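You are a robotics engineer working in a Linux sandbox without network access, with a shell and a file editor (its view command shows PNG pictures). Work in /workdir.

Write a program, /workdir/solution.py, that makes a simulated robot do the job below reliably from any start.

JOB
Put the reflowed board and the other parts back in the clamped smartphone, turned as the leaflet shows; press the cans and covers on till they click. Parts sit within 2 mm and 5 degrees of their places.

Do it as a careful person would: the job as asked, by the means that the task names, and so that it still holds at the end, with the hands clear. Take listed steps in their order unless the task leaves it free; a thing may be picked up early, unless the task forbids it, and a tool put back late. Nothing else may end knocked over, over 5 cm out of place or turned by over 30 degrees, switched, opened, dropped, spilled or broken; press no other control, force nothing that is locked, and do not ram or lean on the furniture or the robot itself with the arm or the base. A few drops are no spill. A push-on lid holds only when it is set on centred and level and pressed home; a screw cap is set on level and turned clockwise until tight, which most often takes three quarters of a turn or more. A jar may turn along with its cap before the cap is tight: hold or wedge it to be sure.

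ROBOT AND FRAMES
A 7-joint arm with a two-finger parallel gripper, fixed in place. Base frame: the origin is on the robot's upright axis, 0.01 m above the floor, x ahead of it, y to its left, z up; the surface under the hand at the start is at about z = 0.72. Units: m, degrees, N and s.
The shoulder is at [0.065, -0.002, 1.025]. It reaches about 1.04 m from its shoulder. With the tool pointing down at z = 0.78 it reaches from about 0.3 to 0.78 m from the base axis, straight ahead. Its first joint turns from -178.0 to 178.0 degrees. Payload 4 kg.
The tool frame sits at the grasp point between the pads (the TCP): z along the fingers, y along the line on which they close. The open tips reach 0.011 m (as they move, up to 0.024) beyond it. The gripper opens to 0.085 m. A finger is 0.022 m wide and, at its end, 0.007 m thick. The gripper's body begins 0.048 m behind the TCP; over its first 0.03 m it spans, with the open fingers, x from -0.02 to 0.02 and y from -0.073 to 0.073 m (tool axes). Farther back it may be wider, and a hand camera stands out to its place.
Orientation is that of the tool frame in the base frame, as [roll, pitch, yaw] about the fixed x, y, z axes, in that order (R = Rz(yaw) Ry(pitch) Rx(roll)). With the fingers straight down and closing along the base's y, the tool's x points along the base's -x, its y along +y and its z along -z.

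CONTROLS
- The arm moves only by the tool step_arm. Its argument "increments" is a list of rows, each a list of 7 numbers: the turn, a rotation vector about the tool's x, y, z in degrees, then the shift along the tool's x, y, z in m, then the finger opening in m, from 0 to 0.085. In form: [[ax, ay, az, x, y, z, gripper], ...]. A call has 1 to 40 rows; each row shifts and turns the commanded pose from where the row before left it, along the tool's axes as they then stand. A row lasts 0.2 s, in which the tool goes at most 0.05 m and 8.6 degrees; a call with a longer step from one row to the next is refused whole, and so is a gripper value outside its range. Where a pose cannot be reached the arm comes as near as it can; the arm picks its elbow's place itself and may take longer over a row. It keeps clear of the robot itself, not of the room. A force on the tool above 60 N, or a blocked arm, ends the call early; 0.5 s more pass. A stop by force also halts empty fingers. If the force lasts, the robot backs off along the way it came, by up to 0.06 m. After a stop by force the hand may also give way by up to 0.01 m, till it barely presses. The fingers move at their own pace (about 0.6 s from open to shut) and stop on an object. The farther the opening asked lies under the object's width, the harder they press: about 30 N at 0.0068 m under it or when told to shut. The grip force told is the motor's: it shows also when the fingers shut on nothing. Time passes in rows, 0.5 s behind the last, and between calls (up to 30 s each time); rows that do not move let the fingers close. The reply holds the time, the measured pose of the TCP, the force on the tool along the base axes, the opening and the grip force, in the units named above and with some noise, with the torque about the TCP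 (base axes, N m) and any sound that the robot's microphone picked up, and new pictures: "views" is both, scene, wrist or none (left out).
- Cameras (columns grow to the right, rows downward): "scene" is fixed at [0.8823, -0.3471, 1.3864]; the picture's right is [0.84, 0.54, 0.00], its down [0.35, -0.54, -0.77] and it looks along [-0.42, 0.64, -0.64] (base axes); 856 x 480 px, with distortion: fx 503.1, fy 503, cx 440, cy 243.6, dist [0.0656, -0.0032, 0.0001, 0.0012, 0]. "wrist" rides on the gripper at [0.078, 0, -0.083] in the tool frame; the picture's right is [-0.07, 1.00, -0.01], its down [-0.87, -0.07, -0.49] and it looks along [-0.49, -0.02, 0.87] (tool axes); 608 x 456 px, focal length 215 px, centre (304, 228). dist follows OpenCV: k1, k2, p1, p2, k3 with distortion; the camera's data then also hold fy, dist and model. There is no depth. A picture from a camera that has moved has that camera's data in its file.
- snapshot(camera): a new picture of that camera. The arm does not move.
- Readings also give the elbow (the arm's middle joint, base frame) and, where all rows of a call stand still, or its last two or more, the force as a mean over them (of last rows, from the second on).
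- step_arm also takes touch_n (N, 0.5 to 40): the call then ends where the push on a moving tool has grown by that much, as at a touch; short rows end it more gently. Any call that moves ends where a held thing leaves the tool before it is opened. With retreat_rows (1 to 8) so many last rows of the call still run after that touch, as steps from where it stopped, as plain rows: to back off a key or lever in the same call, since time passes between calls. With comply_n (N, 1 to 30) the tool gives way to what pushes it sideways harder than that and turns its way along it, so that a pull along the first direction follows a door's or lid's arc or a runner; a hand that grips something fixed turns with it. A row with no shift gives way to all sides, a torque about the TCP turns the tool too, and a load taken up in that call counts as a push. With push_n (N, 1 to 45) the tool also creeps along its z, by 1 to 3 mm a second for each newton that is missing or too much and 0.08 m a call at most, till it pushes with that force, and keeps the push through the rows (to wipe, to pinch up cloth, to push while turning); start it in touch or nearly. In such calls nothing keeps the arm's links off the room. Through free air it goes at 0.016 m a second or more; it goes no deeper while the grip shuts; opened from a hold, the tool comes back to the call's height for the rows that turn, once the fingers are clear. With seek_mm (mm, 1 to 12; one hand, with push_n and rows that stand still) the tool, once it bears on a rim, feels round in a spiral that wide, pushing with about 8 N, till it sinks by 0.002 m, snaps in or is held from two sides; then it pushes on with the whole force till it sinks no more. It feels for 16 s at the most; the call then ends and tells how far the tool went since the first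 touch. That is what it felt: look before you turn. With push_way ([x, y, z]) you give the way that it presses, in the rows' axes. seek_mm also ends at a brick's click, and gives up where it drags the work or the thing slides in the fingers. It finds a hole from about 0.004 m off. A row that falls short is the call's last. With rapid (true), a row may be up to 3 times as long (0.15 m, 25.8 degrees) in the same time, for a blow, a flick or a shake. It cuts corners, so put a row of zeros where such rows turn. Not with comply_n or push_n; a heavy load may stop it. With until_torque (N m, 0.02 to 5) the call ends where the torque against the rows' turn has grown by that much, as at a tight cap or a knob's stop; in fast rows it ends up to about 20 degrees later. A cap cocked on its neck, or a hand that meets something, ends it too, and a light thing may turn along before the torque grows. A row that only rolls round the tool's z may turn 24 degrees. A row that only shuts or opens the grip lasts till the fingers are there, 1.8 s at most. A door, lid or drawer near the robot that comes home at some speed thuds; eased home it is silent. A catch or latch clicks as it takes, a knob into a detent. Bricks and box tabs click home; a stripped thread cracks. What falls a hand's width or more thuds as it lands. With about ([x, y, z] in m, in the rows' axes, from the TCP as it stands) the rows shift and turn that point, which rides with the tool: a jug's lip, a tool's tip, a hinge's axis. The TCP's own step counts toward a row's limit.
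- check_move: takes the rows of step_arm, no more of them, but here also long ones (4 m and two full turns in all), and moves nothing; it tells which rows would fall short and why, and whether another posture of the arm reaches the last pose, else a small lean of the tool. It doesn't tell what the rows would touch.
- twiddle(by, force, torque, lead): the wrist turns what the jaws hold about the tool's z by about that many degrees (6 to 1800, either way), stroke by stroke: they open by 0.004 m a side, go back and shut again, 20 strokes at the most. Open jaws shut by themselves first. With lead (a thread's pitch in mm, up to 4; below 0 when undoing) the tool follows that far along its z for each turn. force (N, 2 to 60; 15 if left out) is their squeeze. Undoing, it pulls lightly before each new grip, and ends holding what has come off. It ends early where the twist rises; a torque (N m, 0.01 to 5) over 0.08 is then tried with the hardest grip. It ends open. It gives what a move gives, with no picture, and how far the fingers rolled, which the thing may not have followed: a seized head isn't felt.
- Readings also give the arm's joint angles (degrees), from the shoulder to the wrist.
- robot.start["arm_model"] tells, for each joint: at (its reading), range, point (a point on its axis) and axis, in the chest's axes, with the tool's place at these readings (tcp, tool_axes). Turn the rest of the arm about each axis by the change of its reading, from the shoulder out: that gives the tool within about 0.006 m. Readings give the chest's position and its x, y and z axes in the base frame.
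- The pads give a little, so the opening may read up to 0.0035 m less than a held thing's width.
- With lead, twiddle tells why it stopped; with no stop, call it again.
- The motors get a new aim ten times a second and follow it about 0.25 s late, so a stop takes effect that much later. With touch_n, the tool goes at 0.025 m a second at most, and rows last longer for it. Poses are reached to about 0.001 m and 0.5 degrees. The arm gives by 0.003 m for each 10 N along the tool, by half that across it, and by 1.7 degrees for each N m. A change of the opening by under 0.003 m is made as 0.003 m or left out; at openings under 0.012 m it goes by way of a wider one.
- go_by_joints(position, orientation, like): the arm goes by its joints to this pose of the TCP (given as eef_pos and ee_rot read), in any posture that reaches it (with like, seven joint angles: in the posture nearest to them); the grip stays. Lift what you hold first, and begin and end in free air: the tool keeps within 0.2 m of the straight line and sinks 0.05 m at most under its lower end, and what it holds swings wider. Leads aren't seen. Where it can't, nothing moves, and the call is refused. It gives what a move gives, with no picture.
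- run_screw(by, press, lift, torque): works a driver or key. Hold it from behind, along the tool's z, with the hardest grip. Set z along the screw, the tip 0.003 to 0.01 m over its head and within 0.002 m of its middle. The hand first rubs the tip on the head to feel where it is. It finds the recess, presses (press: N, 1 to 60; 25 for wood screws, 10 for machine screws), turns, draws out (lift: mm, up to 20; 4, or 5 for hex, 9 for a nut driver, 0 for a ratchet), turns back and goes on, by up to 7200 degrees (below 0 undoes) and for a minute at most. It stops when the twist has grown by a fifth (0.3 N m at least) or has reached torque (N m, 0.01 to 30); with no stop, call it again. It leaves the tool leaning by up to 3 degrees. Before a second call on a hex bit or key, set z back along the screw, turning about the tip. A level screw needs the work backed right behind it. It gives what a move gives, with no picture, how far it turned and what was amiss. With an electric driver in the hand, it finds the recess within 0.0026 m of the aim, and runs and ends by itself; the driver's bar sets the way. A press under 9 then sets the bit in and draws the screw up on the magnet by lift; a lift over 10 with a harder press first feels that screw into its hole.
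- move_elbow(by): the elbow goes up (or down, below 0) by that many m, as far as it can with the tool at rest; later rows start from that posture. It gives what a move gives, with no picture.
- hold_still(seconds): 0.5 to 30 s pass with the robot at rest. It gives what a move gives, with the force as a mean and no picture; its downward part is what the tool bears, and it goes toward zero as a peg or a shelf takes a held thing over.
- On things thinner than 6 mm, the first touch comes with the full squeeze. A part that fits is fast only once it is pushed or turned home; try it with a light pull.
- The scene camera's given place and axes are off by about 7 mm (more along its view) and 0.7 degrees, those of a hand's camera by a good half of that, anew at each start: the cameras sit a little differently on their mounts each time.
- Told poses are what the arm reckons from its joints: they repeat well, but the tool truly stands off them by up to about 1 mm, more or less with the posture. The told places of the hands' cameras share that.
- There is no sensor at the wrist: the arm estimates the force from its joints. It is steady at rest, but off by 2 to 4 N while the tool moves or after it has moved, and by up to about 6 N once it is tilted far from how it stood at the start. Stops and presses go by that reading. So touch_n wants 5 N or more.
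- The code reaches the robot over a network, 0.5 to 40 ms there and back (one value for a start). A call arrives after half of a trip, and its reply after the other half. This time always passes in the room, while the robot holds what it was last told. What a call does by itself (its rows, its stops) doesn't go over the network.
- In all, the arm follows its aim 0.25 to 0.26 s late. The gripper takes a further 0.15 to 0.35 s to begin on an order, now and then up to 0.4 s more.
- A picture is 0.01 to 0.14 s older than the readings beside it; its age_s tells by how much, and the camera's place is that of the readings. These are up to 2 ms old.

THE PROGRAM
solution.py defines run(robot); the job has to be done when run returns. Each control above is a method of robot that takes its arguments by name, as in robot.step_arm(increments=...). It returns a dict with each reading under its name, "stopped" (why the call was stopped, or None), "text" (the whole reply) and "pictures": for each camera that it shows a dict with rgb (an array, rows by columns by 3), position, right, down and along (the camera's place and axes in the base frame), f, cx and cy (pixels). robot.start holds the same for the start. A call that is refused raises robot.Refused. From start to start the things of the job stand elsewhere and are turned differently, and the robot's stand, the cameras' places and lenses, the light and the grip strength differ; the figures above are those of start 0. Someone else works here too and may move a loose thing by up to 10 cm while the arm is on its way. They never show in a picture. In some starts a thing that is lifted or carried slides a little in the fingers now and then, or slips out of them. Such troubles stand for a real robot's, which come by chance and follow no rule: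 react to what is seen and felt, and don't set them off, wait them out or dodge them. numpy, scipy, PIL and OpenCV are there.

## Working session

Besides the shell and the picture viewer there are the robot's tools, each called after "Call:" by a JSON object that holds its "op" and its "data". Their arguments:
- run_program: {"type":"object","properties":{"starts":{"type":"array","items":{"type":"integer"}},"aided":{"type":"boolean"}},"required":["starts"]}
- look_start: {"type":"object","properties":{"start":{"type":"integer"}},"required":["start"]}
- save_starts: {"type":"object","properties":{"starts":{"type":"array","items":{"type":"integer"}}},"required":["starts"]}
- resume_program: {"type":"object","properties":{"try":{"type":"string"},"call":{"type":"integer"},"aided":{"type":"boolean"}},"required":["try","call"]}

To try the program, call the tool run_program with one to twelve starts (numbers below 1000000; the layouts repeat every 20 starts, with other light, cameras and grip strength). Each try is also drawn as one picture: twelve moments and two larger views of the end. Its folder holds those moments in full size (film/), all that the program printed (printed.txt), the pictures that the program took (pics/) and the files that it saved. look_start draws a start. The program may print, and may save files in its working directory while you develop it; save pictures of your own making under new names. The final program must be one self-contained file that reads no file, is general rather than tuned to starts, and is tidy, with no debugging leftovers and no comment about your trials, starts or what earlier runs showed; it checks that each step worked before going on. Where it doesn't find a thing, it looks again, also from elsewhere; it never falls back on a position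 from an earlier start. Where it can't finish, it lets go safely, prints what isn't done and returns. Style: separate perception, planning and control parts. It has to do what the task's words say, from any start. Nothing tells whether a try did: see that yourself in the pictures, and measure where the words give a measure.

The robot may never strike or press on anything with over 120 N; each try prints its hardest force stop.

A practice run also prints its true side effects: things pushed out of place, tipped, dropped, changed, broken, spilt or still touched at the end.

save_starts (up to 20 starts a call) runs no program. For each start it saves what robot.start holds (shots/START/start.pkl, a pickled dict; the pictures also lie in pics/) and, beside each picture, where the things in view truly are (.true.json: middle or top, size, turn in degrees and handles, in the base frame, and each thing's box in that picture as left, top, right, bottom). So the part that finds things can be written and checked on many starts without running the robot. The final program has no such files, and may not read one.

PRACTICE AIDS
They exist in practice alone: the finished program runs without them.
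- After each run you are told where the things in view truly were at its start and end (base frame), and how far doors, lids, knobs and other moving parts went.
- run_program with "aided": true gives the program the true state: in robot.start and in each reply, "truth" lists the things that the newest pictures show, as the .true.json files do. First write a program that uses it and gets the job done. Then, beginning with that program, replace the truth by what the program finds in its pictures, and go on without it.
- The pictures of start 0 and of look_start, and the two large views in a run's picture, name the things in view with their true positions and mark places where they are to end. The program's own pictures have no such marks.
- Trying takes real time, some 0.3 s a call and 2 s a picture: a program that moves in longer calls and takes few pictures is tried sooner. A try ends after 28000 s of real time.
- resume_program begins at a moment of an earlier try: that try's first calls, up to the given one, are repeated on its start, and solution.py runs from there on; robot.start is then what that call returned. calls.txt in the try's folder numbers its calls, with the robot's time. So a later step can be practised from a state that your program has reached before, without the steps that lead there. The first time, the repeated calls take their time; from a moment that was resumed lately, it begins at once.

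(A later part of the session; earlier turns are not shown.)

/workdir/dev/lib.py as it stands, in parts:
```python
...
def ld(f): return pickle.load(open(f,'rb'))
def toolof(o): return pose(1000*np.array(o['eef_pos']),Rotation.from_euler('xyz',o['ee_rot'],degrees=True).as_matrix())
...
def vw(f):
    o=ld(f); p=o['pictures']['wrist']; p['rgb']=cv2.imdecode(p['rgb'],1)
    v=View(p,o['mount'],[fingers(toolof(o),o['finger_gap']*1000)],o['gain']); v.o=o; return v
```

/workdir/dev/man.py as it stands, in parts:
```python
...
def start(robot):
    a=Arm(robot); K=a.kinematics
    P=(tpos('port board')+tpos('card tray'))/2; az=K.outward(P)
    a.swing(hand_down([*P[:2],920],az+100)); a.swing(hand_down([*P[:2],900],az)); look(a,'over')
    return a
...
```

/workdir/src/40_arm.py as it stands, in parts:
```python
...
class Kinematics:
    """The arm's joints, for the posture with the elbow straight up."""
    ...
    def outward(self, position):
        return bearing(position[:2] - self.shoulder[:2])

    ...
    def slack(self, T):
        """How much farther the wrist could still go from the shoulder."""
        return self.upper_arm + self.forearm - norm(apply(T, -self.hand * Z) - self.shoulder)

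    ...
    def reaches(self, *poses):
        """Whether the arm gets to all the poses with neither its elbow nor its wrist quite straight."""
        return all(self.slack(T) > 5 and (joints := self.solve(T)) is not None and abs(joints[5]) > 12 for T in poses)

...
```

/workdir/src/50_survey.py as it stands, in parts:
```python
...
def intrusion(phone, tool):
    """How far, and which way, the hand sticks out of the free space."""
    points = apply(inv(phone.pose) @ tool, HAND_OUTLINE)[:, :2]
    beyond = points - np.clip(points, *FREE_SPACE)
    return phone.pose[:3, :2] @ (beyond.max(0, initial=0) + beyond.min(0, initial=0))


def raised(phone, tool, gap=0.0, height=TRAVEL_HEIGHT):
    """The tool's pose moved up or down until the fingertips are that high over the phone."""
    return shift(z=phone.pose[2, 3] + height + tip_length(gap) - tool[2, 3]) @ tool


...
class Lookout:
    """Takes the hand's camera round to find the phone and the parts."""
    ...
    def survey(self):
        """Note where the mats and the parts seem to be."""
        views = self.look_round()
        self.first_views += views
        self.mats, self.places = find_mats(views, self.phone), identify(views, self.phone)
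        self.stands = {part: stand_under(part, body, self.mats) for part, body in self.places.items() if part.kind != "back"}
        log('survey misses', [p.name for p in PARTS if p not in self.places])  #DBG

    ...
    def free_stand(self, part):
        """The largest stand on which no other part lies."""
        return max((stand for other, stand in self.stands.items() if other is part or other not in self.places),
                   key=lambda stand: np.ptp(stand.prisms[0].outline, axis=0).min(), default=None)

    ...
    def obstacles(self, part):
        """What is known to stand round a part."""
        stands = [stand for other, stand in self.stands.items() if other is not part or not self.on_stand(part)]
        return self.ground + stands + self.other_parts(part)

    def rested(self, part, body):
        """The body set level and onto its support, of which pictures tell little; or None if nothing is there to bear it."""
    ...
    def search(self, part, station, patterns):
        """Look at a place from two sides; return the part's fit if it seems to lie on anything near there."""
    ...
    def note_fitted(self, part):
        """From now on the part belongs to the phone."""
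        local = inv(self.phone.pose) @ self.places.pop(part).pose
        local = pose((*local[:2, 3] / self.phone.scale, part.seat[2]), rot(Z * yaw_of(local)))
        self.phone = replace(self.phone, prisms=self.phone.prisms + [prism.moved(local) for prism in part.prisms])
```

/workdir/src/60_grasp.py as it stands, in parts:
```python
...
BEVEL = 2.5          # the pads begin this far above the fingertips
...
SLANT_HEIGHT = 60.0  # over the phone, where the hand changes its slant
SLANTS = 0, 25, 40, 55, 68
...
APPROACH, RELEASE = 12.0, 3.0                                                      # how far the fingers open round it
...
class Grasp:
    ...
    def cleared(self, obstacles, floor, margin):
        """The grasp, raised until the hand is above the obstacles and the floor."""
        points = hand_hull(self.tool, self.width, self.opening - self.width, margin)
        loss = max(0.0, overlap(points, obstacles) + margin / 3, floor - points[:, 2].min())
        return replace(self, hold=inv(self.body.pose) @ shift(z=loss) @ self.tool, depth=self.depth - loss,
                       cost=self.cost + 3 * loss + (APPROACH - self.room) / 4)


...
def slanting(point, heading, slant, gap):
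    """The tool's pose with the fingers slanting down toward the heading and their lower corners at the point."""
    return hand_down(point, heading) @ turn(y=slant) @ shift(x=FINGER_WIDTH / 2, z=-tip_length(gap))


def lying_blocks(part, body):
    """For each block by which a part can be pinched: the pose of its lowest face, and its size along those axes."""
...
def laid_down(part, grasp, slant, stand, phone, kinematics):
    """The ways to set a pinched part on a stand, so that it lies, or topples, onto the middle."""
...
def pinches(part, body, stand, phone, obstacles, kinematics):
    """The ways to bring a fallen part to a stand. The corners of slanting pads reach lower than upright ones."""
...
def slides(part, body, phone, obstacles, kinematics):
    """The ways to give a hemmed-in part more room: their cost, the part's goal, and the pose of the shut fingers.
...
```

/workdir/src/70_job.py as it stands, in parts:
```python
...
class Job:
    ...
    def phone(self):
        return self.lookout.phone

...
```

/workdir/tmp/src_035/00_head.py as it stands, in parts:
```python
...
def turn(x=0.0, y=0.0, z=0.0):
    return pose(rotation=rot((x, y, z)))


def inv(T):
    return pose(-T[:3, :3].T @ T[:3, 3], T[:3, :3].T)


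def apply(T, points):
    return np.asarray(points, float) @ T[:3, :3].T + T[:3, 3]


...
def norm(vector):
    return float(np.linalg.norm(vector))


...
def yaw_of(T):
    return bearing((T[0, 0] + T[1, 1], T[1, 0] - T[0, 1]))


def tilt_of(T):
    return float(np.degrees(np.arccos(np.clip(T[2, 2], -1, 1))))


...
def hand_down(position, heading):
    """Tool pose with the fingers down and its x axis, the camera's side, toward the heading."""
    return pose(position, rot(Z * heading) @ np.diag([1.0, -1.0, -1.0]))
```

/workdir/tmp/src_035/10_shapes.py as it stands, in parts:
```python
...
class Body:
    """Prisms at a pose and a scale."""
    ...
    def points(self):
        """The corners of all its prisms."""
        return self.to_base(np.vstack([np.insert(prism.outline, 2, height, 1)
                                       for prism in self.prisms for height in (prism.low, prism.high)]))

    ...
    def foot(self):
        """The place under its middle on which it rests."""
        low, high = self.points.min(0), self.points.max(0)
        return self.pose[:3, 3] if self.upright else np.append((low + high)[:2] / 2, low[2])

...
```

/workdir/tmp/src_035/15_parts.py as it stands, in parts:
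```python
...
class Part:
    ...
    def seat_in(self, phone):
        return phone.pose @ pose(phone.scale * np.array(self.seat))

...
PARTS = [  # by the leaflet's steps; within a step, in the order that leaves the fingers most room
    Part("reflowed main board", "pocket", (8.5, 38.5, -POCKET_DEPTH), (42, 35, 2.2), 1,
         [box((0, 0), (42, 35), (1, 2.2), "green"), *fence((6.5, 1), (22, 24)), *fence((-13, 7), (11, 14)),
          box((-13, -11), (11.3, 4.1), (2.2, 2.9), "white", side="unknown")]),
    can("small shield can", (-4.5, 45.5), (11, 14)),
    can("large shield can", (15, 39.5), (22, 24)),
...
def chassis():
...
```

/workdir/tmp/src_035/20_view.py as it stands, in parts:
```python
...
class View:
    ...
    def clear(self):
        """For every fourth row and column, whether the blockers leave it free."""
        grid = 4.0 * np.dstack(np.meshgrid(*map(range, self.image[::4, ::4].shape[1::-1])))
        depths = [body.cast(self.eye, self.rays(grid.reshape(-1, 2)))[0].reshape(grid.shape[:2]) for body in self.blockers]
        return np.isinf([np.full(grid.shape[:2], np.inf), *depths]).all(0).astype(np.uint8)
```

```bash
cd /workdir && cat src/40_arm.py; cat dev/dbg.py dev/fault1.py
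```

```text
# =============================================================================================
# Control: the arm
# =============================================================================================

class Trouble(Exception):
    """A step did not work out."""


class Hopeless(Trouble):
    """A step did not work out, and another try would do no better."""


class Kinematics:
    """The arm's joints, for the posture with the elbow straight up."""

    def __init__(self, start):
        model = start["arm_model"]
        chest = pose(1000 * np.array(start["chest position"]), np.array(start["chest axes"]).T)
        self.zero = np.array(model["at"])
        self.low, self.high = np.array(model["range"]).T
        self.points = apply(chest, 1000 * np.array(model["point"]))
        self.axes = unit(np.array(model["axis"]) @ chest[:3, :3].T)
        tool_axes = Rotation.from_matrix(np.array(model["tool_axes"]).T).as_matrix()
        self.tool = chest @ pose(1000 * np.array(model["tcp"]), tool_axes)
        self.shoulder = np.append(self.points[0, :2], self.points[1, 2])
        self.upper_arm = norm(self.points[3] - self.points[1])
        self.forearm = norm(self.points[5] - self.points[3])
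        self.hand = norm(self.tool[:3, 3] - self.points[5])

    def forward(self, joints):
        """The tool's pose and its Jacobian."""
        T, points, axes = np.eye(4), [], []
        for point, axis, angle in zip(self.points, self.axes, joints - self.zero):
            points.append(apply(T, point))
            axes.append(T[:3, :3] @ axis)
            R = rot(axis * angle)
            T = T @ pose(point - R @ point, R)
        T = T @ self.tool
        return T, np.vstack([np.radians(np.cross(axes, T[:3, 3] - np.array(points))).T, np.array(axes).T])

    def outward(self, position):
        return bearing(position[:2] - self.shoulder[:2])

    def twist(self, T):
        """How far the camera's side of the hand is turned from outward."""
        return wrap(bearing(T[:3, 1]) + 90 - self.outward(T[:3, 3]))

    def slack(self, T):
        """How much farther the wrist could still go from the shoulder."""
        return self.upper_arm + self.forearm - norm(apply(T, -self.hand * Z) - self.shoulder)

    def strain(self, T):
        """How awkward a pose is: with the hand twisted far, or the wrist drawn close to the body."""
        return (self.twist(T) / 200) ** 2 + max(0.0, 400 - norm((apply(T, -self.hand * Z) - self.shoulder)[:2])) / 50

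    def solve(self, T):
        """Joint angles for a tool pose, or None if it is out of reach. The elbow tips aside only if it has to."""
        if self.slack(T) < 3:
            return None
        wrist = apply(T, -self.hand * Z) - self.shoulder
        a, b, c = self.upper_arm, self.forearm, norm(wrist)
        bend = np.degrees(np.arccos(np.clip((c * c - a * a - b * b) / (2 * a * b), -1, 1)))
        lift = np.degrees(np.arccos(wrist[2] / c) - np.arccos(np.clip((a * a + c * c - b * b) / (2 * a * c), -1, 1)))
        out, twist = bearing(wrist), self.twist(T)
        local = rot(-Y * (lift + bend)) @ rot(-Z * out) @ T[:3, 2]
        joints = np.array([out, lift, 0, bend, -bearing(local), np.degrees(np.arccos(np.clip(local[2], -1, 1))), twist])
        free = [0, 1, 3, 4, 5, 6]
        for joints[2] in (0, 25, -25, 45, -45):
            for _ in range(20):
                reached, jacobian = self.forward(joints)
                error = np.append(T[:3, 3] - reached[:3, 3], rotvec(T @ inv(reached)))
                if norm(error) < 0.01:
                    break
                step = np.linalg.lstsq(jacobian[:, free], error, rcond=None)[0]
                joints[free] = wrap(joints[free] + step * min(1.0, 20 / np.abs(step).max()))
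            mirrored = wrap(joints * (1, 1, 1, 1, 1, -1, 1) + (0, 0, 0, 0, 180, 0, 180))   # the wrist bent the other way
            for choice in sorted((joints, mirrored), key=lambda angles: norm(angles[4:] - (0, 60, twist))):
                if norm(error) < 0.01 and np.all((choice > self.low + 4) & (choice < self.high - 4)):
                    if max(abs(choice[4]), abs(choice[6] - twist)) < 125:
                        return choice
        return None

    def reaches(self, *poses):
        """Whether the arm gets to all the poses with neither its elbow nor its wrist quite straight."""
        return all(self.slack(T) > 5 and (joints := self.solve(T)) is not None and abs(joints[5]) > 12 for T in poses)

    def leaned(self, T, slack=5.0):
        """The pose, leaned outward as far as it takes to reach it."""
        axis = rot(Z * self.outward(T[:3, 3])) @ -Y
        for angle in range(40):
            leaned = pose(T[:3, 3], rot(angle * axis) @ T[:3, :3])
            if self.slack(leaned) > slack:
                break
        return leaned


class Arm:
    """Moves the tool and keeps track of the pose that it is commanded to."""

    def __init__(self, robot):
        self.robot = robot
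        self.kinematics = Kinematics(robot.start)
        self.clicks = 0       # how many catches were heard to take, less those heard to come open
        self.lost_at = None   # the tool's pose when a thing last left the fingers
        self._read(robot.start)
        self.opening = min(85.0, self.gap)
        self.aim = self.tool

    def _read(self, reply):
        self.reply = reply
        self.tool = pose(1000 * np.array(reply["eef_pos"]),
                         Rotation.from_euler("xyz", reply["ee_rot"], degrees=True).as_matrix())
        self.joints = np.array(reply["joint angles"])
        self.force = np.array(reply["force"])
        self.gap = 1000 * reply["finger_gap"]
        self.squeeze = reply["grasp_force"]
        self.stopped = reply["stopped"]
        heard = " ".join(line for line in reply["text"].splitlines() if line.startswith("heard"))
        self.clicks += ("snap" in heard or "click" in heard) - ("pop" in heard)
        hook(self)  #DBG

    def _call(self, control, **arguments):
        """One call of the robot. Only a stop because a thing has left the fingers is no trouble."""
        try:
            self._read(control(**arguments))
        except self.robot.Refused as refusal:
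            self.aim = self.tool
            raise Trouble(f"the robot refused a move ({refusal})") from refusal
        if self.stopped:
            self.aim = self.tool
            if "left the tool" not in self.reply["text"]:
                raise Trouble(f"the arm was stopped ({self.stopped})")
            self.lost_at = self.tool

    def _follow(self, waypoints, **options):
        """One call through the waypoints, in the robot's own resolution so that the aim stays known."""
        rows = []
        for waypoint in waypoints:
            step = inv(self.aim) @ waypoint
            angles, offset = np.round(rotvec(step), 2), np.round(step[:3, 3], 1)
            self.aim = self.aim @ pose(offset, rot(angles))
            rows.append([float(v) for v in (*angles, *(offset / 1000), round(self.opening, 1) / 1000)])
        self._call(self.robot.step_arm, increments=rows, **options)

    def line(self, target, pace=20.0):
        """Move straight; pace is the length of a row."""
        for _ in range(3):
            step = inv(self.aim) @ target
            count = int(np.clip(np.ceil(max(norm(step[:3, 3]) / pace, norm(rotvec(step)) / 5) - 0.1), 1, 40))
            self._follow([between(self.aim, target, (i + 1) / count) for i in range(count)])
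            if not self.stopped:
                return

    def swing(self, target, splits=2):
        """Move by the joints through free air, in legs short enough for the tool to keep its height."""
        joints = self.kinematics.solve(target)
        if joints is None:
            raise Trouble("a pose is out of reach")
        middle = self.kinematics.forward((self.joints + joints) / 2)[0]
        sag = (self.tool[2, 3] + target[2, 3]) / 2 - middle[2, 3]
        if splits and 4 < sag < 150 and self.kinematics.solve(shift(z=sag) @ middle) is not None:
            self.swing(shift(z=sag) @ middle, splits - 1)
            return self.swing(target, splits - 1)
        for _ in range(3):
            self._call(self.robot.go_by_joints, position=(target[:3, 3] / 1000).tolist(), like=joints.tolist(),
                       orientation=Rotation.from_matrix(target[:3, :3]).as_euler("xyz", degrees=True).tolist())
            if not self.stopped and norm(target[:3, 3] - self.tool[:3, 3]) < 2:
                self.aim = target
                return
        self.aim = self.tool
        raise Trouble("the arm did not get to a pose")

    def slant(self, target):
        """Change the hand's slant on the spot: by the joints, or else in a straight move."""
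        try:
            self.swing(target)
        except Trouble:
            self.line(target)
            self.swing(target)

    def travel(self, target):
        """Go to a pose, from and to any slant. The hand is upright on the way, so that what it holds swings little."""
        here, there = (self.kinematics.leaned(hand_down(T[:3, 3], bearing(T[:3, 1]) + 90)) for T in (self.aim, target))
        if tilt_of(self.aim) < 160:
            self.slant(here)
        if tilt_of(target) < 160:
            self.swing(there)
            self.slant(target)
        else:
            self.swing(target)

    def grip(self, opening):
        before, self.opening = self.opening, float(np.clip(opening, 0, 85))
        if self.opening != before:
            self.line(self.aim)

    def ease_shut(self, opening):
        """Close in the smallest steps that the fingers make, so that they jolt nothing."""
        for gap in np.arange(opening, self.opening - 3, 3.1 if opening > 12 else 3.7)[::-1]:
            self.grip(gap)
        if self.squeeze < 4:   # they may still be on their way
            self._follow([self.aim] * 5)

    def holds(self, width):
        return -1.8 < self.gap - width < 2.5 and self.squeeze > 4

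    def rest(self, lift=0.0):
        """Stay where the tool is, or just above, without pressing on anything."""
        self.line(pose(self.tool[:3, 3] + lift * Z, self.aim[:3, :3]))

    def lag(self, way):
        """How far the tool is held back from its aim."""
        return float((self.aim[:3, 3] - self.tool[:3, 3]) @ way)

    def creep(self, target, pace=1.5, give=1.7):
        """Go to the target in short steps; stop early, and return True, if something holds the tool back by the give."""
        origin, way = self.aim, target[:3, 3] - self.aim[:3, 3]
        count = max(1, round(norm(way) / pace))
        for i in range(count):
            self.line(between(origin, target, (i + 1) / count))
            if self.lag(unit(way)) > give:
                return True
        return False

    def push(self, way, force, reach=45.0, pace=2.5):
        """Push ever harder until something clicks, the force is reached or the robot stops."""
        clicks, idle = self.clicks, self.force
        with contextlib.suppress(Trouble):
            for _ in range(int(reach / pace)):
                self.line(pose(pace * way) @ self.aim)
                if self.clicks > clicks or (idle - self.force) @ way > force or norm(self.force) > 49:
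                    break

    def photograph(self, camera):
        """Wait until the arm is at rest and take a picture."""
        self._follow([self.aim], views=camera)
        return self.reply["pictures"][camera]


import pickle, time
np.set_printoptions(suppress=True, precision=2, linewidth=220)
TRUTH = {}
TRIED = collections.deque(maxlen=50)
CALLS = [-1]
NP = [0]
_calls = open('calls_log.txt', 'a'); _log = open('log.txt', 'a')
def d6(T): return np.r_[T[:3,3],rotvec(T)].round(2)
def fmt(a):
    if isinstance(a,np.ndarray): return '['+' '.join(f'{v:.2f}'.rstrip('0').rstrip('.') for v in (d6(a) if a.shape==(4,4) else a.ravel()))+']'
    return f'{a:.3g}' if isinstance(a,(float,np.floating)) and abs(a)<1 else f'{a:.3f}'.rstrip('0') if isinstance(a,(float,np.floating)) else str(a)
def log(*a): print(f'{CALLS[0]}/{NP[0]}',*map(fmt,a),file=_log,flush=True)
def hook(arm):
    o = arm.reply; CALLS[0] += 1
    for t in o.get('truth') or []: TRUTH[t['name']] = t
    known = ('time', 'eef_pos', 'ee_rot', 'force', 'wrist_torque', 'finger_gap', 'grasp_force', 'joint', 'elbow', 'chest', 'mean force', 'stops so far')
    extra = [l for l in o['text'].split('\n') if not l.startswith(known)]
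    print(CALLS[0], o['time'], fmt(arm.tool[:3, 3]), 'err', fmt(arm.tool[:3, 3] - getattr(arm, 'aim', arm.tool)[:3, 3]), o['ee_rot'], 'F', o['force'], 'gap', round(arm.gap, 1), o['grasp_force'], ' | '.join(extra), file=_calls, flush=True)
    if any(extra): log('  !',*extra)
def keep(lookout):
    NP[0]+=1; o=dict(lookout.arm.reply); p=dict(o['pictures']['wrist']); p['rgb']=cv2.imencode('.png',p['rgb'])[1]; o['pictures']={'wrist':p}
    o.update(mount=lookout.mount,gain=lookout.gain,phone=lookout.phone and (lookout.phone.pose,lookout.phone.scale))
    pickle.dump(o,open(f'{NP[0]:03d}.pkl','wb'))


def true_pose(name):
    t=TRUTH.get(name)
    return t and (np.append(1000*np.array(t['centre'][:2]),1000*t['foot_top_z'][0]),t['yaw'],t.get('tilt'))
def off_truth(part,body):
    t=true_pose(part.name)
    return t and np.r_[body.pose[:3,3]-t[0],wrap(yaw_of(body.pose)-t[1],360/part.symmetry),tilt_of(body.pose),t[2]].round(1)
PHONE=[]
def true_seat(part):
    t=true_pose(part.name); S=part.seat_in(PHONE[0])
    return t and np.r_[apply(inv(S),t[0]),wrap(t[1]-yaw_of(S),360/part.symmetry),t[2]].round(1)


def fault(job, part, grasp, target): pass
def misplace(job, part, T): return T




# fault injection: let parts fall on their way
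_rng = np.random.default_rng(5); _done = set(); _pick = []
def fault(job, part, grasp, target):
    global _rng
    if not _pick:
        _rng = np.random.default_rng(int(abs(job.phone.pose[0, 3] * 100))); _pick.extend(_rng.permutation(17)[:FAULTS])
        log('faults', [PARTS[i].name for i in sorted(_pick)])
    if part in _done or PARTS.index(part) not in _pick: return
    _done.add(part); arm = job.arm
    end = raised(job.phone, target @ grasp.hold, grasp.width); u = max(0, _rng.uniform(-.3, 1))
    J = arm.joints + u * (arm.kinematics.solve(end) - arm.joints); T = arm.kinematics.forward(J)[0]; T[2, 3] = max(end[2, 3], T[2, 3])
    arm.swing(T); w = arm.opening; tilt = _rng.choice([0, 0, 30]) * (part.pattern.radius < 25)
    if tilt: arm.line(shift(z=8) @ T @ turn(y=tilt))
    arm.grip(w + 7); arm.grip(w); arm.line(T); arm.lost_at = arm.tool
    log('FAULT', u, tilt, apply(inv(job.phone.pose), arm.tool[:3, 3]))
FAULTS = 8
def hides(cover, part): return cover.kind == 'back'
```

```bash
cd /workdir && cat tmp/sr.py tmp/sr2.py dev/lib.py tmp/c.py; cat src/25_edges.py | sed -n 1,140p; ls runs | tail -30
```

```text
"""sr.py RUN [every]: replay the searches of a run; prints true/false fits with the 'earlier' test"""
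exec(open('/workdir/dev/lib.py').read())
import re
d=glob.glob(f'runs/{sys.argv[1]}*')[0]; views=[vw(f) for f in sorted(glob.glob(f'{d}/[0-9]*.pkl'))[8:16]]; PT,S=views[0].o['phone']
L=Lookout(None); L.phone=Body(chassis(),PT,S); Q=list(views); L.look_near=lambda *a:Q.pop(0); L.first_views=[vw(f'{d}/{i:03d}.pkl') for i in range(1,9)]
for v in L.first_views: v.pose=v.told@views[0].o['mount']
L.survey(); out=[]; TR={}
def off_truth(part,body):
    t=TR.get(part.name); return norm(body.foot[:2]-1000*np.array(t['centre'][:2])) if t else 999
def log(*a):
    if 'earlier' in a[0]: E.append(a[1:])
cur=0; cnt=collections.Counter()
for l in open(d+'/log.txt'):
    if '=====' in l:
        part=[p for p in PARTS if p.name in l][0]; k=0
        while PARTS[cur] is not part: p=PARTS[cur]; L.places[p]=Body(p.prisms,p.seat_in(L.phone),S); L.note_fitted(p); cur+=1
    if ' search ' in l:
        k+=1; cnt[part]+=k>1
        if k>1 and cnt[part]>12: continue
        n=int(l.split()[0].split('/')[1]); Q[:]=V=[vw(f'{d}/{i:03d}.pkl') for i in (n-1,n)]; TR.clear(); TR.update({t['name']:t for v in V for t in v.o.get('truth') or []})
        st=apply(toolof(V[1].o),(70,0,0)); E=[]; fit=L.search(part,st,part.patterns); t=TR.get(part.name)
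        out.append(dict(run=d[5:],n=n,part=part.name,E=E,q=fit and fit.quality,err=fit and off_truth(part,fit.body),at=fit and apply(inv(PT),fit.body.foot).round(),tilt=fit and round(tilt_of(fit.body.pose)),ttilt=t and t.get('tilt'),dist=t and norm(1000*np.array(t['centre'][:2])-st[:2])))
pickle.dump(out,open(f'tmp/sr_{d[5:]}.pk','wb'))
import pickle,glob,numpy as np
D=[r for f in sorted(glob.glob('tmp/sr_*.pk')) for r in pickle.load(open(f,'rb'))]; print(len(D))
E=np.array([e for r in D for e in r['E']],float)
for nm,m in (('true',E[:,5]<4),('false',E[:,5]>8)): print(nm,m.sum(),'ratio pct',np.percentile(E[m,2]/E[m,1],(0,10,25,50,75,90,100)).round(2),'rejected',((E[m,2]>.65*E[m,1])&(E[m,3]>20)&(E[m,4]>.25)).sum())
print('FALSE',*[f"{r['run'][-2:]}#{r['n']} {r['part'][:5]} q{r['q']:.2f} {r['at'].astype(int).tolist()} t{r['tilt']};".replace(', ',',') for r in D if r['q'] and 8<r['err'] and r['q']>.42 and 'batt' not in r['part'] and not 354<r['n']<380])
print('MISSED',*[f"{r['run'][-2:]}#{r['n']} {r['part'][:5]} t{r['ttilt']} q{r['q'] or 0:.2f};" for r in D if r['dist'] and r['dist']<45 and (not r['q'] or r['err']>8)])
print('WEAK',*[f"{r['run'][-2:]}#{r['n']} {r['part'][:5]} t{r['ttilt']}/{r['tilt']} q{r['q']:.2f};" for r in D if r['q'] and r['err']<8 and r['dist']<30 and (r['q']<.5 or abs(r['tilt']-r['ttilt'])>20)])
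import glob, pickle, sys, time, os
_src=[f for f in sorted(glob.glob('/workdir/src/*.py'))]
for _f in _src: exec(compile(open(_f).read(),_f,'exec'))
np.set_printoptions(suppress=True, precision=2, linewidth=200)
def mont(ims, cols, scale=1.0):
    if scale!=1: ims=[cv2.resize(i,None,fx=scale,fy=scale,interpolation=cv2.INTER_AREA if scale<1 else cv2.INTER_CUBIC) for i in ims]
    h=max(i.shape[0] for i in ims); w=max(i.shape[1] for i in ims)
    out=np.zeros(((len(ims)+cols-1)//cols*h,cols*w,3),np.uint8)
    for k,i in enumerate(ims):
        if i.ndim==2: i=cv2.cvtColor(i,cv2.COLOR_GRAY2BGR)
        out[(k//cols)*h:(k//cols)*h+i.shape[0],(k%cols)*w:(k%cols)*w+i.shape[1]]=i
    return out
def u8(im,g=0.7): return np.ascontiguousarray((255*(np.clip(im,0,255)/255.)**g).astype(np.uint8)[...,::-1])
def ld(f): return pickle.load(open(f,'rb'))
def toolof(o): return pose(1000*np.array(o['eef_pos']),Rotation.from_euler('xyz',o['ee_rot'],degrees=True).as_matrix())
def truths(d):
    T={}
    for f in sorted(glob.glob(d+'/*.pkl')):
        for t in ld(f).get('truth',[]): T[t['name']]=t
    return T
M11=pose((-1.27,-3.54,-4.27),rot((0.01,0.04,-0.26)))
M1=pose((3.41,1.8,-0.62),rot((-0.02,0.08,-0.22)))
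BYNAME={p.name:p for p in PARTS}
def overlay(v,body,others=(),size=300,pad=6,g=0.7):
    e=Edges(v,body,others,3); P=v.project(body.to_base(np.vstack([q.rim(2)[0] for q in body.prisms])))
    P=np.clip(P,0,v.image.shape[1::-1]); c=(P.min(0)+P.max(0))/2; k=size/(np.ptp(P,axis=0).max()+2*pad)
    im=cv2.warpAffine(u8(v.image,g),np.array([[k,0,size/2-k*c[0]],[0,k,size/2-k*c[1]]]),(size,size),flags=cv2.INTER_CUBIC)
    if len(e.points):
        off,st=e.peaks(.8)
        for p,o,s in zip(e.pixels,off,st):
            cv2.circle(im,tuple(np.rint(((p-c)*k+size/2)*16).astype(int)),14,(0,255,0) if abs(o)<.7 and s>.2 else (0,0,255),-1,cv2.LINE_AA,4)
    return im
def scat(x,y,title,w=400,h=300):
    im=np.full((h,w,3),255,np.uint8); x=np.array(x,float); y=np.array(y,float)
    lo=np.array([x.min(),y.min()]); hi=np.array([x.max(),y.max()]); m=(hi-lo)*.06+1e-6; lo-=m; hi+=m
    f=lambda a,b:(int((a-lo[0])/(hi[0]-lo[0])*w),int(h-(b-lo[1])/(hi[1]-lo[1])*h))
    for k in (0,1):
        st=[s for s in (.01,.02,.05,.1,.2,.5,1,2,5,10,20,50,100,200,500) if (hi[k]-lo[k])/s<11][0]
        for t in np.arange(np.ceil(lo[k]/st),hi[k]/st)*st:
            p,q=(f(t,lo[1]),f(t,hi[1])) if k==0 else (f(lo[0],t),f(hi[0],t))
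            cv2.line(im,p,q,(150,)*3 if abs(t)<1e-9 else (225,)*3); cv2.putText(im,f'{t:.3g}',(p[0]+1,p[1]-2),0,.33,(0,0,0))
    for a,b in zip(x,y): cv2.circle(im,f(a,b),2,(200,0,0),-1)
    cv2.putText(im,title,(40,12),0,.42,(0,0,200)); cv2.rectangle(im,(0,0),(w-1,h-1),(0,0,0)); return im
import json
def shot_truth(s):
    t=json.load(open(glob.glob(f'shots/{s}/pics/*scene.true.json')[0])); return [v for v in t.values() if isinstance(v,list)][0]
TRIED=[]
def log(*a): pass
def vw(f):
    o=ld(f); p=o['pictures']['wrist']; p['rgb']=cv2.imdecode(p['rgb'],1)
    v=View(p,o['mount'],[fingers(toolof(o),o['finger_gap']*1000)],o['gain']); v.o=o; return v
"""c.py OUT half RUN:n:part ... crops round the true place of a part (or x,y,z)"""
exec(open('/workdir/dev/lib.py').read())
ims=[]; h=float(sys.argv[2])
for a in sys.argv[3:]:
    run,ns,name=a.split(':'); run=glob.glob(f'runs/{run}*')[0]
    for n in map(int,ns.split(',')):
        v=vw(f'{run}/{n:03d}.pkl'); t=None; k=n
        if name=='tip': P=apply(toolof(v.o),(0,0,22))
        elif name[0]=='@': P=[p for p in PARTS if name[1:] in p.name][0].seat_in(Body([],*v.o['phone']))[:3,3]
        else:
            while not t: t=[t for t in ld(f'{run}/{k:03d}.pkl').get('truth',[]) if name in t['name']]; k-=1
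            P=1000*np.array(t[0]['centre'])
        c=v.project(P); s=250; k=s/(2*h*215/norm(P-v.eye))
        im=cv2.warpAffine(u8(v.image,.8),np.array([[k,0,s/2-k*c[0]],[0,k,s/2-k*c[1]]]),(s,s),flags=cv2.INTER_CUBIC); cv2.putText(im,str(n),(2,12),0,.4,(0,255,255)); ims.append(im)
cv2.imwrite(f'tmp/{sys.argv[1]}.png',mont(ims,min(5,len(ims))))
# =============================================================================================
# Perception: fitting a body's edges to pictures
# =============================================================================================

class Edges:
    """The edges of a body that stand clear in a view, and the picture's contrast across them."""

    STEP = 0.5

    def __init__(self, view, body, others, reach):
        self.view = view
        size = np.ptp(body.prisms[0].outline, axis=0).max()
        points, tangents = map(np.vstack, zip(*[
            prism.rim(np.clip(np.ptp(prism.outline, axis=0).max() / 25, 0.7 if size < 30 else 1.0, 3)) for prism in body.prisms]))
        places = body.to_base(points)
        pixels = view.project(places)
        along = unit(view.project(body.to_base(points + 0.1 * tangents)) - pixels)
        across = along @ [[0, 1], [-1, 0]]

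        room = np.clip(view.focal[0] / norm(body.pose[:3, 3] - view.eye), 0.9, 1.4)
        probes = pixels[:, None] + across[:, None] * np.array([-room, -0.1, 0.1, room])[:, None]
        depth, paint, owner = (a.reshape(-1, 4) for a in
                               cast([body, *others, *view.blockers], view.eye, view.rays(probes.reshape(-1, 2))))
        own = (owner[:, 1:3] == 0) & (paint[:, 1:3] != UNKNOWN)
        steady = (paint[:, [0, 3]] == paint[:, 1:3]) | (paint[:, 1:3] == UNKNOWN)
        keep = (view.shows(pixels) & own.any(1) & steady.all(1) & (paint[:, 1] != paint[:, 2]) & (paint != HIDDEN).all(1)
                & (depth[:, 1:3].min(1) > np.linalg.norm(places - view.eye, axis=1) - 0.6))
        self.points, self.pixels, self.across = points[keep], pixels[keep], across[keep]
        self.offsets = np.arange(-reach, reach + 0.01, self.STEP)
        self.contrast = self._contrast(along[keep], paint[keep, 1:3]) if keep.any() else np.zeros((0, len(self.offsets)))

    def _contrast(self, along, paints):
        """For each edge point and offset, how well the change of colour suits its paints, from 0 to 1."""
        offsets = self.offsets[0] + self.STEP * np.arange(-3, len(self.offsets) + 3)
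        line = self.pixels[:, None] + self.across[:, None] * offsets[:, None]
        colours = np.mean([self.view.sample(line + aside * along[:, None]) for aside in (-0.7, 0, 0.7)], axis=0)
        before, after = (np.where((paints[:, i] == UNKNOWN)[:, None, None], seen, COLOURS[paints[:, i]][:, None])
                         for i, seen in enumerate((colours[:, :-6], colours[:, 6:])))
        change = np.maximum(((colours[:, 4:-2] - colours[:, 2:-4]) * unit(after - before)).sum(2), 0)
        return change / (change + 20)

    def score(self, shifts):
        """Total contrast for each row of shifts across the edges."""
        columns = np.clip(np.rint((shifts - self.offsets[0]) / self.STEP).astype(int), 0, len(self.offsets) - 1)
        return (self.contrast[np.arange(len(self.points)), columns] * (abs(shifts) < self.offsets[-1])).sum(-1)

    def peaks(self, width):
        """Offset and strength of the best contrast near each edge point."""
        left, middle, right = self.contrast[:, :-2], self.contrast[:, 1:-1], self.contrast[:, 2:]
        place = self.offsets[1:-1] + self.STEP * np.clip((left - right) / (2 * (left - 2 * middle + right) - 1e-9), -1, 1)
        strength = middle * ((middle >= left) & (middle > right))
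        best = (np.arange(len(place)), np.argmax(strength * np.exp(-0.5 * (place / width) ** 2), axis=1))
        return place[best], strength[best]


@dataclass
class Fit:
    body: Body
    support: float          # share of the expected edges that the pictures show
    count: int              # number of expected edge points
    quality: float = 0.0    # how likely it is the thing that was looked for


def align(views, body, spread, others=(), search=True, rounds=3):
    """Fit a body to views of it.

    The spread gives the expected errors of its position and of its turn in its own axes, the upright one last.
    """
    order = np.argsort(np.argsort(abs(body.pose[2, :3]).round(), kind="stable"))
    spread = np.reshape(spread, (2, 3))[:, order].ravel()

    def model(values):
        return body.moved(body.pose @ pose(values[:3] * spread[:3], rot(values[3:] * spread[3:])))

    def observe(values, reach):
        """The edges, and how far each moves across itself with each value."""
        edges = [Edges(view, model(values), others, reach) for view in views]
        nudged = [model(values + step) for step in 1e-3 * np.eye(6)]
        return edges, [1e3 * np.column_stack([((e.view.project(b.to_base(e.points)) - e.pixels) * e.across).sum(1)
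                                              for b in nudged]) for e in edges]

    values = np.zeros(6)
    if search:
        size = np.ptp(body.prisms[0].outline, axis=0).max()
        error = spread[:3].max() + size / 2 * np.radians(spread[3:].max())
        reach = np.ceil(min(25, 2 + 2.5 * error * views[0].focal[0] / norm(views[0].eye - body.pose[:3, 3])))
        edges, slopes = observe(values, reach)
        noise, best = np.random.default_rng(0), values[None]
        for width, count in ((1.0, 900), (0.4, 400), (0.2, 300), (0.1, 200)):
            trials = np.vstack([best, best[np.arange(count) % len(best)] + width * noise.normal(size=(count, 6))])
            scores = sum(e.score(trials @ slope.T) for e, slope in zip(edges, slopes))
            best = trials[np.argsort(-scores * np.exp(-0.01 * (trials ** 2).sum(1)), kind="stable")[:10]]
        values = best[0]

    for width in np.geomspace(1.5, 0.8, rounds):
        edges, slopes = observe(values, 3)
        slope = np.vstack(slopes)
        offset, strength = map(np.concatenate, zip(*[e.peaks(width) for e in edges]))
        step = np.zeros(6)
        for tolerance in width * np.array([1, 0.7, 0.5, 0.4, 0.4]):
            weight = 10 * strength ** 2 / (1 + ((offset - slope @ step) / tolerance) ** 2) ** 1.5
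            step = np.linalg.solve(slope.T * weight @ slope + np.eye(6), slope.T @ (weight * offset) - values)
        values = values + step
    found = (abs(offset - slope @ step) < 0.7) & (strength > 0.2)
    return Fit(model(values), found.sum() / max(len(found), 10), len(found))


def calibrate(views, bodies):
    """The body and the camera's mount that agree best with separate fits of one body to each view."""
    marks = np.array(list(itertools.product((-25, 25), (-55, 0, 55), [0])))
    seen = [view.project(body.to_base(marks)) for view, body in zip(views, bodies)]

    def model(values):
        return (Body(bodies[0].prisms, bodies[-1].pose @ pose(values[:3], rot(values[3:6])), 1 + 0.06 * values[6]),
                pose(4 * values[7:10], rot(0.4 * values[10:])))

    def errors(values):
        body, mount = model(values)
        misses = [view.project(body.to_base(marks), view.told @ mount) - pixels for view, pixels in zip(views, seen)]
        return np.r_[np.ravel(misses) / 0.5, values[6:], body.pose[:2, 2] / 0.003]

    return model(least_squares(errors, np.zeros(13), loss="soft_l1").x)


031_start9
032_start69
033_start62
033_start68
033_start69
034_start72
034_start74
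034_start77
034_start78
034_start83
034_start90
035_start81
035_start84
035_start86
035_start87
035_start91
035_start93
035_start95
035_start96
035_start97
035_start99
036_start56
036_start95
036_start96
037_start56
037_start96
038_start70
038_start76
038_start79
038_start85
```

```bash
cd /workdir && cat tmp/g1.py; echo ----; cat tmp/g2.py; echo ----; cat dev/st.py; export OMP_NUM_THREADS=1; python dev/st.py 038_start85 | cut -c1-220 | head -60
```

```text
exec(open('/workdir/dev/lib.py').read())
run=sys.argv[1]; views=[vw(f) for f in sorted(glob.glob(f'runs/{run}/[0-9]*.pkl'))[8:16]]; PT,S=views[0].o['phone']
K=Kinematics(ld(f"shots/{int(run.split('start')[1])%20}/start.pkl")); L=Lookout(None); L.phone=Body(chassis(),PT,S); L.places=identify(views,L.phone); L.mats=find_mats(views,L.phone)
L.stands={p:stand_under(p,b,L.mats) for p,b in L.places.items() if p.kind!='back'}
rng=np.random.default_rng(1)
for p in PARTS:
    t0=time.time(); b=L.rested(p,L.places[p]); g=choose(grasps(p,b,L.on_stand(p),L.phone,L.obstacles(p),K),L.phone,K,[])
    print(p.name[:9],*((g.hold[:2,3].round(),round(bearing(g.hold[:3,0])),'lean',round(180-tilt_of(g.hold)),round(g.depth,1),'drop',round(release_height(p,p.seat_in(L.phone)@g.hold,g.width,L.phone),1)) if g else ['none']),f'{time.time()-t0:.1f}s',end=' | ')
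    sb=b.moved(p.seat_in(L.phone)); T=pressing_pose(sb,L.phone,L.obstacles(p),K,0); print((inv(sb.pose)@T)[:2,3].round(),round(overlap(fingertips(T,0),[L.phone]),1),end=' | ')
    for pat,fs in itertools.product(p.patterns,(0,1)) if p.kind!='back' and sys.argv[2:] else []:
        c=b.foot+unit(PT[:3,3]-b.foot)*(1.6*p.pattern.radius+3); c[2]=from_above(L.obstacles(p)[:5],c[None])[0][0]; c=np.append(L.free_stand(p).foot[:2],L.free_stand(p).points[:,2].max()) if fs else c; L.places[p]=f=b.moved(pose(c,rot(Z*rng.uniform(0,360)))@pat.lie); O=L.obstacles(p)
        g=choose(grasps(p,f,False,L.phone,O,K),L.phone,K,[])
        if g: print(f'direct{g.depth:.1f}',end='; '); continue
        st=L.stands[p] if p.thin and f.upright else L.free_stand(p)
        g=choose(pinches(p,f,st,L.phone,O,K),L.phone,K,[],60,[o for o in O if o is not st])
        if g: print(f'{180-tilt_of(g.tool):.0f}>{180-tilt_of(g.goal):.0f} t{tilt_of(f.pose):.0f}>{tilt_of(g.goal@inv(g.hold)):.0f}',end='; ')
        else: s=min(slides(p,f,L.phone,O,K),key=lambda s:s[0]); print('drag' if s[2] is None else 'push',round(s[0],1),end='; ')
    print(round(time.time()-t0,1))
    L.places[p]=sb; L.note_fitted(p)
----
exec(open('/workdir/dev/lib.py').read())
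run=sys.argv[1]; views=[vw(f) for f in sorted(glob.glob(f'runs/{run}/[0-9]*.pkl'))[8:16]]; PT,S=views[0].o['phone']
K=Kinematics(ld(f"shots/{int(run.split('start')[1])%20}/start.pkl")); L=Lookout(None); L.phone=Body(chassis(),PT,S); L.places=identify(views,L.phone); L.mats=find_mats(views,L.phone)
L.stands={p:stand_under(p,b,L.mats) for p,b in L.places.items() if p.kind!='back'}
print(PT[:3,3],yaw_of(PT),S,K.shoulder,K.upper_arm+K.forearm,K.hand)
p=PARTS[-2]; b=L.rested(p,L.places[p])
print([K.slack(raised(L.phone,hand_down(x.foot,0))) for x in (b,L.phone)])
for g in sorted(grasps(p,b,L.on_stand(p),L.phone,L.obstacles(p),K),key=lambda g:g.cost):
    print(round(g.cost,1),round(bearing(g.hold[:3,0])),round(180-tilt_of(g.hold)),[(round(K.slack(T)),K.solve(T) is not None) for T in (raised(L.phone,g.goal),raised(L.phone,g.tool),g.goal,g.tool)],round(K.twist(g.goal)),round(K.twist(g.tool)))
print('on stand',L.on_stand(p),tilt_of(b.pose),b.foot[2]-p.height_on(STAND,L.phone),norm(b.foot-L.stands[p].foot))
O=L.obstacles(p)
for h in holds(p,b,[0]):
    pts=hand_hull(h.tool,h.width,h.opening-h.width,0.6)
    print(h.depth,intrusion(L.phone,h.tool),[(i,round(o,1)) for i,x in enumerate(O) if (o:=overlap(pts,[x]))>-2],h.cleared(O,-np.inf,.6).depth)
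print([(q.name[:8],apply(inv(PT),x.foot).round(1)) for q,x in L.places.items()])
st=L.stands[p]; others=[o for o in O if o is not st]; t0=time.time()
def suits(g):
    end=b.moved(g.goal@inv(g.hold))
    return norm(end.foot-b.foot)+norm(rotvec(end.pose@inv(b.pose)))>25 and overlap(hand_hull(g.goal,g.width,6),others)<0 and any(grasps(p,end,True,L.phone,others,K))
g=choose(pinches(p,b,st,L.phone,O,K),L.phone,K,[],60,suits); end=b.moved(g.goal@inv(g.hold))
print('rescue',180-tilt_of(g.tool),g.depth,g.width,wrap(yaw_of(end.pose)-yaw_of(b.pose)),wrap(yaw_of(end.pose)-yaw_of(st.pose)),[round(x.depth,1) for x in grasps(p,end,True,L.phone,others,K)],time.time()-t0)
----
"""st.py RUN [name]: story of parts with several attempts"""
exec(open('/workdir/dev/lib.py').read())
import re
def nums(l): return [float(x) for x in re.findall(r'(?<![\w/.])-?\d+\.?\d*(?:e-?\d+)?(?![/\d])',l.split(' ',1)[1])]
for d in sorted(glob.glob('runs/'+sys.argv[1]+'*')):
    B=collections.defaultdict(list)
    for b in re.split(r'(?m)^(?=\S+ =====)',open(d+'/log.txt').read())[1:]: B[[p.name for p in PARTS if p.name in b.split('\n')[0]][0]].append(b.strip().split('\n'))
    for name,A in B.items():
        if len(A)<2 or sys.argv[2:] and sys.argv[2] not in name: continue
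        out=[]; last=None
        for L in A[1:]:
            S=[l for l in L if ' search ' in l]; good=[l for l in S if 'None None' not in l]; l=max(good,key=lambda l:nums(l)[5]) if good else S[0]; n=int(l.split()[0].split('/')[1]); o=ld(f'{d}/{n:03d}.pkl')
            t=[t for t in o.get('truth') or [] if t['name']==name]; w='?'
            if t: w='%d,%d,%d t%s'%(*apply(inv(o['phone'][0]),1000*np.append(t[0]['centre'][:2],t[0]['foot_top_z'][0]))/o['phone'][1],t[0].get('tilt'))
            v=nums(l); s=f'#{n} '+(f'@{w} ' if w!=last else '')+(f'{len(S)}x ' if len(S)>2 else ''); last=w
            if good: s+=f'q{v[5]:.1f} '+(f'see{v[10]:.0f} '+(f'err{np.hypot(v[6],v[7]):.0f} ' if np.hypot(v[6],v[7])>4 else '') if len(v)>10 else '')
            for l in L:
                k=l.split()[1]; v=nums(l)
                if k=='pinch': s+=f'pinch{v[0]:.0f}>{v[2]:.0f}(t{v[5]:.0f},d{v[6]:.1f}) '
                if k=='grasp': s+=f'grasp(d{v[5]:.1f}) '
                if k=='touched': s+=f'tch{v[0]:.1f} '
                if k=='gripped' and abs(v[6])>.9: s+=f'gap{v[6]:.1f} '
                if k=='shove': s+=f'shove{v[0]:.1f},{v[1]:.0f} '
                if k=='drag': s+=f'drag{v[0]:.0f} '
                if k=='TROUBLE': s+='!'+' '.join(l.split()[2:]).replace('something is in the way of the fingers','way').replace('the fingers did not get hold of it','nohold').replace('it slipped out of the fingers','slip')[:22]
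            out.append(s.strip())
        print(d[-2:],name.upper(),'|'.join(out))
85 SMALL SHIELD CAN #31 @? 13x q0.5 see166 err63 pinch14>0(t180,d3.4) tch-0.4 gap-2.7 !nohold|#61 q0.4 see168 pinch55>55(t180,d1.7) tch-0.2|#63 @-182,78,-15 t180 q0.8 see177 pinch68>42(t70,d1.7) tch1.4 gap-2.7 !nohold|#6
85 LARGE SHIELD CAN #84 @-196,72,-15 t0 q1.1 see1 pinch68>68(t0,d1.7) tch-0.9|#86 @-248,70,-17 t3 q1.0 see6 grasp(d6.7)
85 MACRO CAMERA #104 @-267,8,-15 t0 q0.8 see4 grasp(d5.2)
85 MAIN CAMERA #114 @-176,78,-15 t90 q0.8 see89 shove0.7,25|#116 @-162,71,-24 t180 q0.9 see178 drag0|#120 q0.9 see178 drag0|#122 @-162,70,-24 t180 q0.8 see177 drag0|#126 @-162,71,-24 t180 q0.9 see178 drag0|#130 q0.9 see1
85 SELFIE CAMERA #169 @-223,57,-15 t0 q0.6 see5 grasp(d3.0) tch-0.7
85 EARPIECE #181 @55,129,-29 t180 q0.7 see175 pinch55>16(t109,d3.1) tch-0.2|#183 @-228,53,-15 t180 q0.9 see176 pinch68>9(t103,d3.6) tch-0.7|#185 @-217,57,-15 t90 q0.8 see88 pinch0>68(t22,d6.3) tch-0.6|#187 @-218,57,-15 t
85 AUDIO JACK #205 @-136,-19,-29 t180 q0.8 see178 pinch0>68(t112,d4.0) tch-0.2|#207 @-214,67,-15 t180 q0.7 see175 pinch68>17(t95,d4.0)|#231 @-224,54,-15 t90 26x q0.4 see1 err179 drag0|#273 26x q0.4 see91 err170 pinch1>68
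85 COIN MOTOR #392 @-271,-44,-23 t90 q0.7 see91 pinch0>68(t22,d8.7) tch-0.8 tch8.4|#396 @-218,56,-15 t0 q1.0 see3 grasp(d3.3) tch-0.3
85 PHONE BATTERY #412 @230,34,-15 t0 q0.9 see2 grasp(d5.4)
85 BOARD COVER #430 @54,42,-29 t39 25x !it is nowhere to be se
85 CARD TRAY #494 @96,38,-30 t1 q0.9 see3 grasp(d4.1) tch-0.5 !slip|#501 @50,37,-23 t9 27x q1.0 see8 pinch68>42(t70,d1.7) tch-0.7 gap-2.5 !nohold|#561 q0.6 see10 drag0|#583 29x q1.0 see8 drag0|#647 30x q0.9 see8 drag0|#7
```

```bash
cd /workdir && cat > dev/state.py <<'EOF'
"""state(run, name) -> Lookout as it was when that part was begun; at(L, n, part) replays the search that ended with picture n"""
exec(open('/workdir/dev/lib.py').read())
TR={}
def off_truth(part,body):
    t=TR.get(part.name); return norm(body.foot[:2]-1000*np.array(t['centre'][:2])) if t else 999
def state(run,name):
    d=glob.glob(f'runs/{run}*')[0]; views=[vw(f) for f in sorted(glob.glob(f'{d}/[0-9]*.pkl'))[8:16]]; PT,S=views[0].o['phone']
    L=Lookout(None); L.d=d; L.phone=Body(chassis(),PT,S); L.Q=list(views); L.look_near=lambda *a:L.Q.pop(0); L.first_views=[vw(f'{d}/{i:03d}.pkl') for i in range(1,9)]
    for v in L.first_views: v.pose=v.told@views[0].o['mount']
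    L.survey(); L.K=Kinematics(ld(f"shots/{int(d.split('start')[1])%20}/start.pkl")); part=[p for p in PARTS if name in p.name][0]
    for p in PARTS[:PARTS.index(part)]: L.places[p]=Body(p.prisms,p.seat_in(L.phone),S); L.note_fitted(p)
    return L,part
def at(L,n,part,patterns=None):
    L.Q[:]=V=[vw(f'{L.d}/{i:03d}.pkl') for i in (n-1,n)]; L.V=V; TR.clear(); TR.update({t['name']:t for v in V for t in v.o.get('truth') or []})
    return L.search(part,apply(toolof(V[1].o),(70,0,0)),patterns or part.patterns)
def loc(L,p): return (apply(inv(L.phone.pose),p)/L.phone.scale).round(1)
EOF
cat > tmp/h1.py <<'EOF'
exec(open('/workdir/dev/state.py').read())
L,p=state('038_start85','main cam'); K=L.K
for n in 114,116:
    f=at(L,n,p); b=L.places[p]=L.rested(p,f.body); O=L.obstacles(p); st=L.free_stand(p)
    print(n,loc(L,b.foot),tilt_of(b.pose),'stand',loc(L,st.foot),np.ptp(st.prisms[0].outline,axis=0),'slack',K.slack(raised(L.phone,hand_down(b.foot,0))),b.foot,K.outward(b.foot),yaw_of(L.phone.pose))
    print(len(list(pinches(p,b,st,L.phone,O,K))))
    for (base, size), quarter, slant, at_end, room in itertools.product(lying_blocks(p, b), range(4), SLANTS, (False,), (APPROACH / 2,)):
        length, width = size[quarter % 2], size[1 - quarter % 2]
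        ahead = BEVEL * np.sin(np.radians(slant)) - at_end * (length / 2 - 2.5)
        T = base @ turn(z=90 * quarter) @ slanting(X * ahead, 0, slant, width)
        g = Grasp(b, inv(b.pose) @ T, width, size[2], 0, room).cleared(O, b.points[:, 2].min(), 0.0)
        print(' ',quarter,slant,round(g.depth,1),intrusion(L.phone,T).any(),K.reaches(T),K.reaches(raised(L.phone,T,height=SLANT_HEIGHT)),len(list(laid_down(p,g,slant,st,L.phone,K))),end=';')
    print()
    print([(round(c,1),T is None) for c,g,T in sorted(slides(p,b,L.phone,O,K),key=lambda s:s[0])[:6]])
EOF
export OMP_NUM_THREADS=1; python tmp/h1.py; python tmp/c.py k109 45 "038_start85:114,116:main cam" "038_start85:63:small sh" "038_start85:231:jack" "038_start85:430:board cover" "038_start79:156:board cover" "038_start70:111:port" "038_start70:194:coin" "038_start76:104:coin"  "038_start85:501:tray"
```

```text
114 [-177.3   78.3  -15.1] 89.99999999995829 stand [-182.4   77.9  -15.1] [37.6 32. ] slack 30.53274027997611 [548.11 500.51 750.66] 45.72441082047015 -46.62175808219343
572
  0 0 12.6 False True True 24;  0 25 12.6 True False False 13;  0 40 12.6 True False False 12;  0 55 12.6 True False False 9;  0 68 12.6 True False False 9;  1 0 12.6 False True True 16;  1 25 12.6 False True True 15;  1 40 12.6 False True True 15;  1 55 12.6 True False False 15;  1 68 12.6 True False False 17;  2 0 12.6 False True True 24;  2 25 12.6 False True True 13;  2 40 12.6 False False False 12;  2 55 12.6 False True True 9;  2 68 12.6 False True True 9;  3 0 12.6 False True True 9;  3 25 12.6 False True True 9;  3 40 12.6 False False False 9;  3 55 12.6 False False False 9;  3 68 12.6 False False False 9;
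[(np.float64(8.0), False), (np.float64(8.2), False), (np.float64(8.2), False), (np.float64(8.2), False), (np.float64(8.2), False), (np.float64(8.3), False)]
116 [-162.8   70.9  -23.5] 180.0 stand [-182.4   77.9  -15.1] [37.6 32. ] slack 38.05262328296408 [552.56 485.38 742.49] 44.58538214064899 -46.62175808219343
0
  0 0 0.2 False True True 9;  0 25 -0.0 False True True 12;  0 40 -0.4 False True True 12;  0 55 -0.9 True False False 13;  0 68 -1.4 True False False 13;  1 0 -2.3 False True True 9;  1 25 -2.3 False True True 13;  1 40 -2.3 False False False 13;  1 55 -2.3 False True True 13;  1 68 -2.3 False True True 13;  2 0 -2.3 False True True 9;  2 25 -2.3 False True True 12;  2 40 -2.3 False True True 13;  2 55 -2.3 False False False 13;  2 68 -2.3 False False False 13;  3 0 -2.3 False True True 9;  3 25 -2.3 True False False 13;  3 40 -2.3 True False False 13;  3 55 -2.3 True False False 13;  3 68 -2.3 True False False 13;
[(np.float64(18.4), True), (np.float64(24.2), True), (np.float64(26.7), True), (np.float64(26.9), True), (np.float64(27.1), True), (np.float64(27.3), True)]
```

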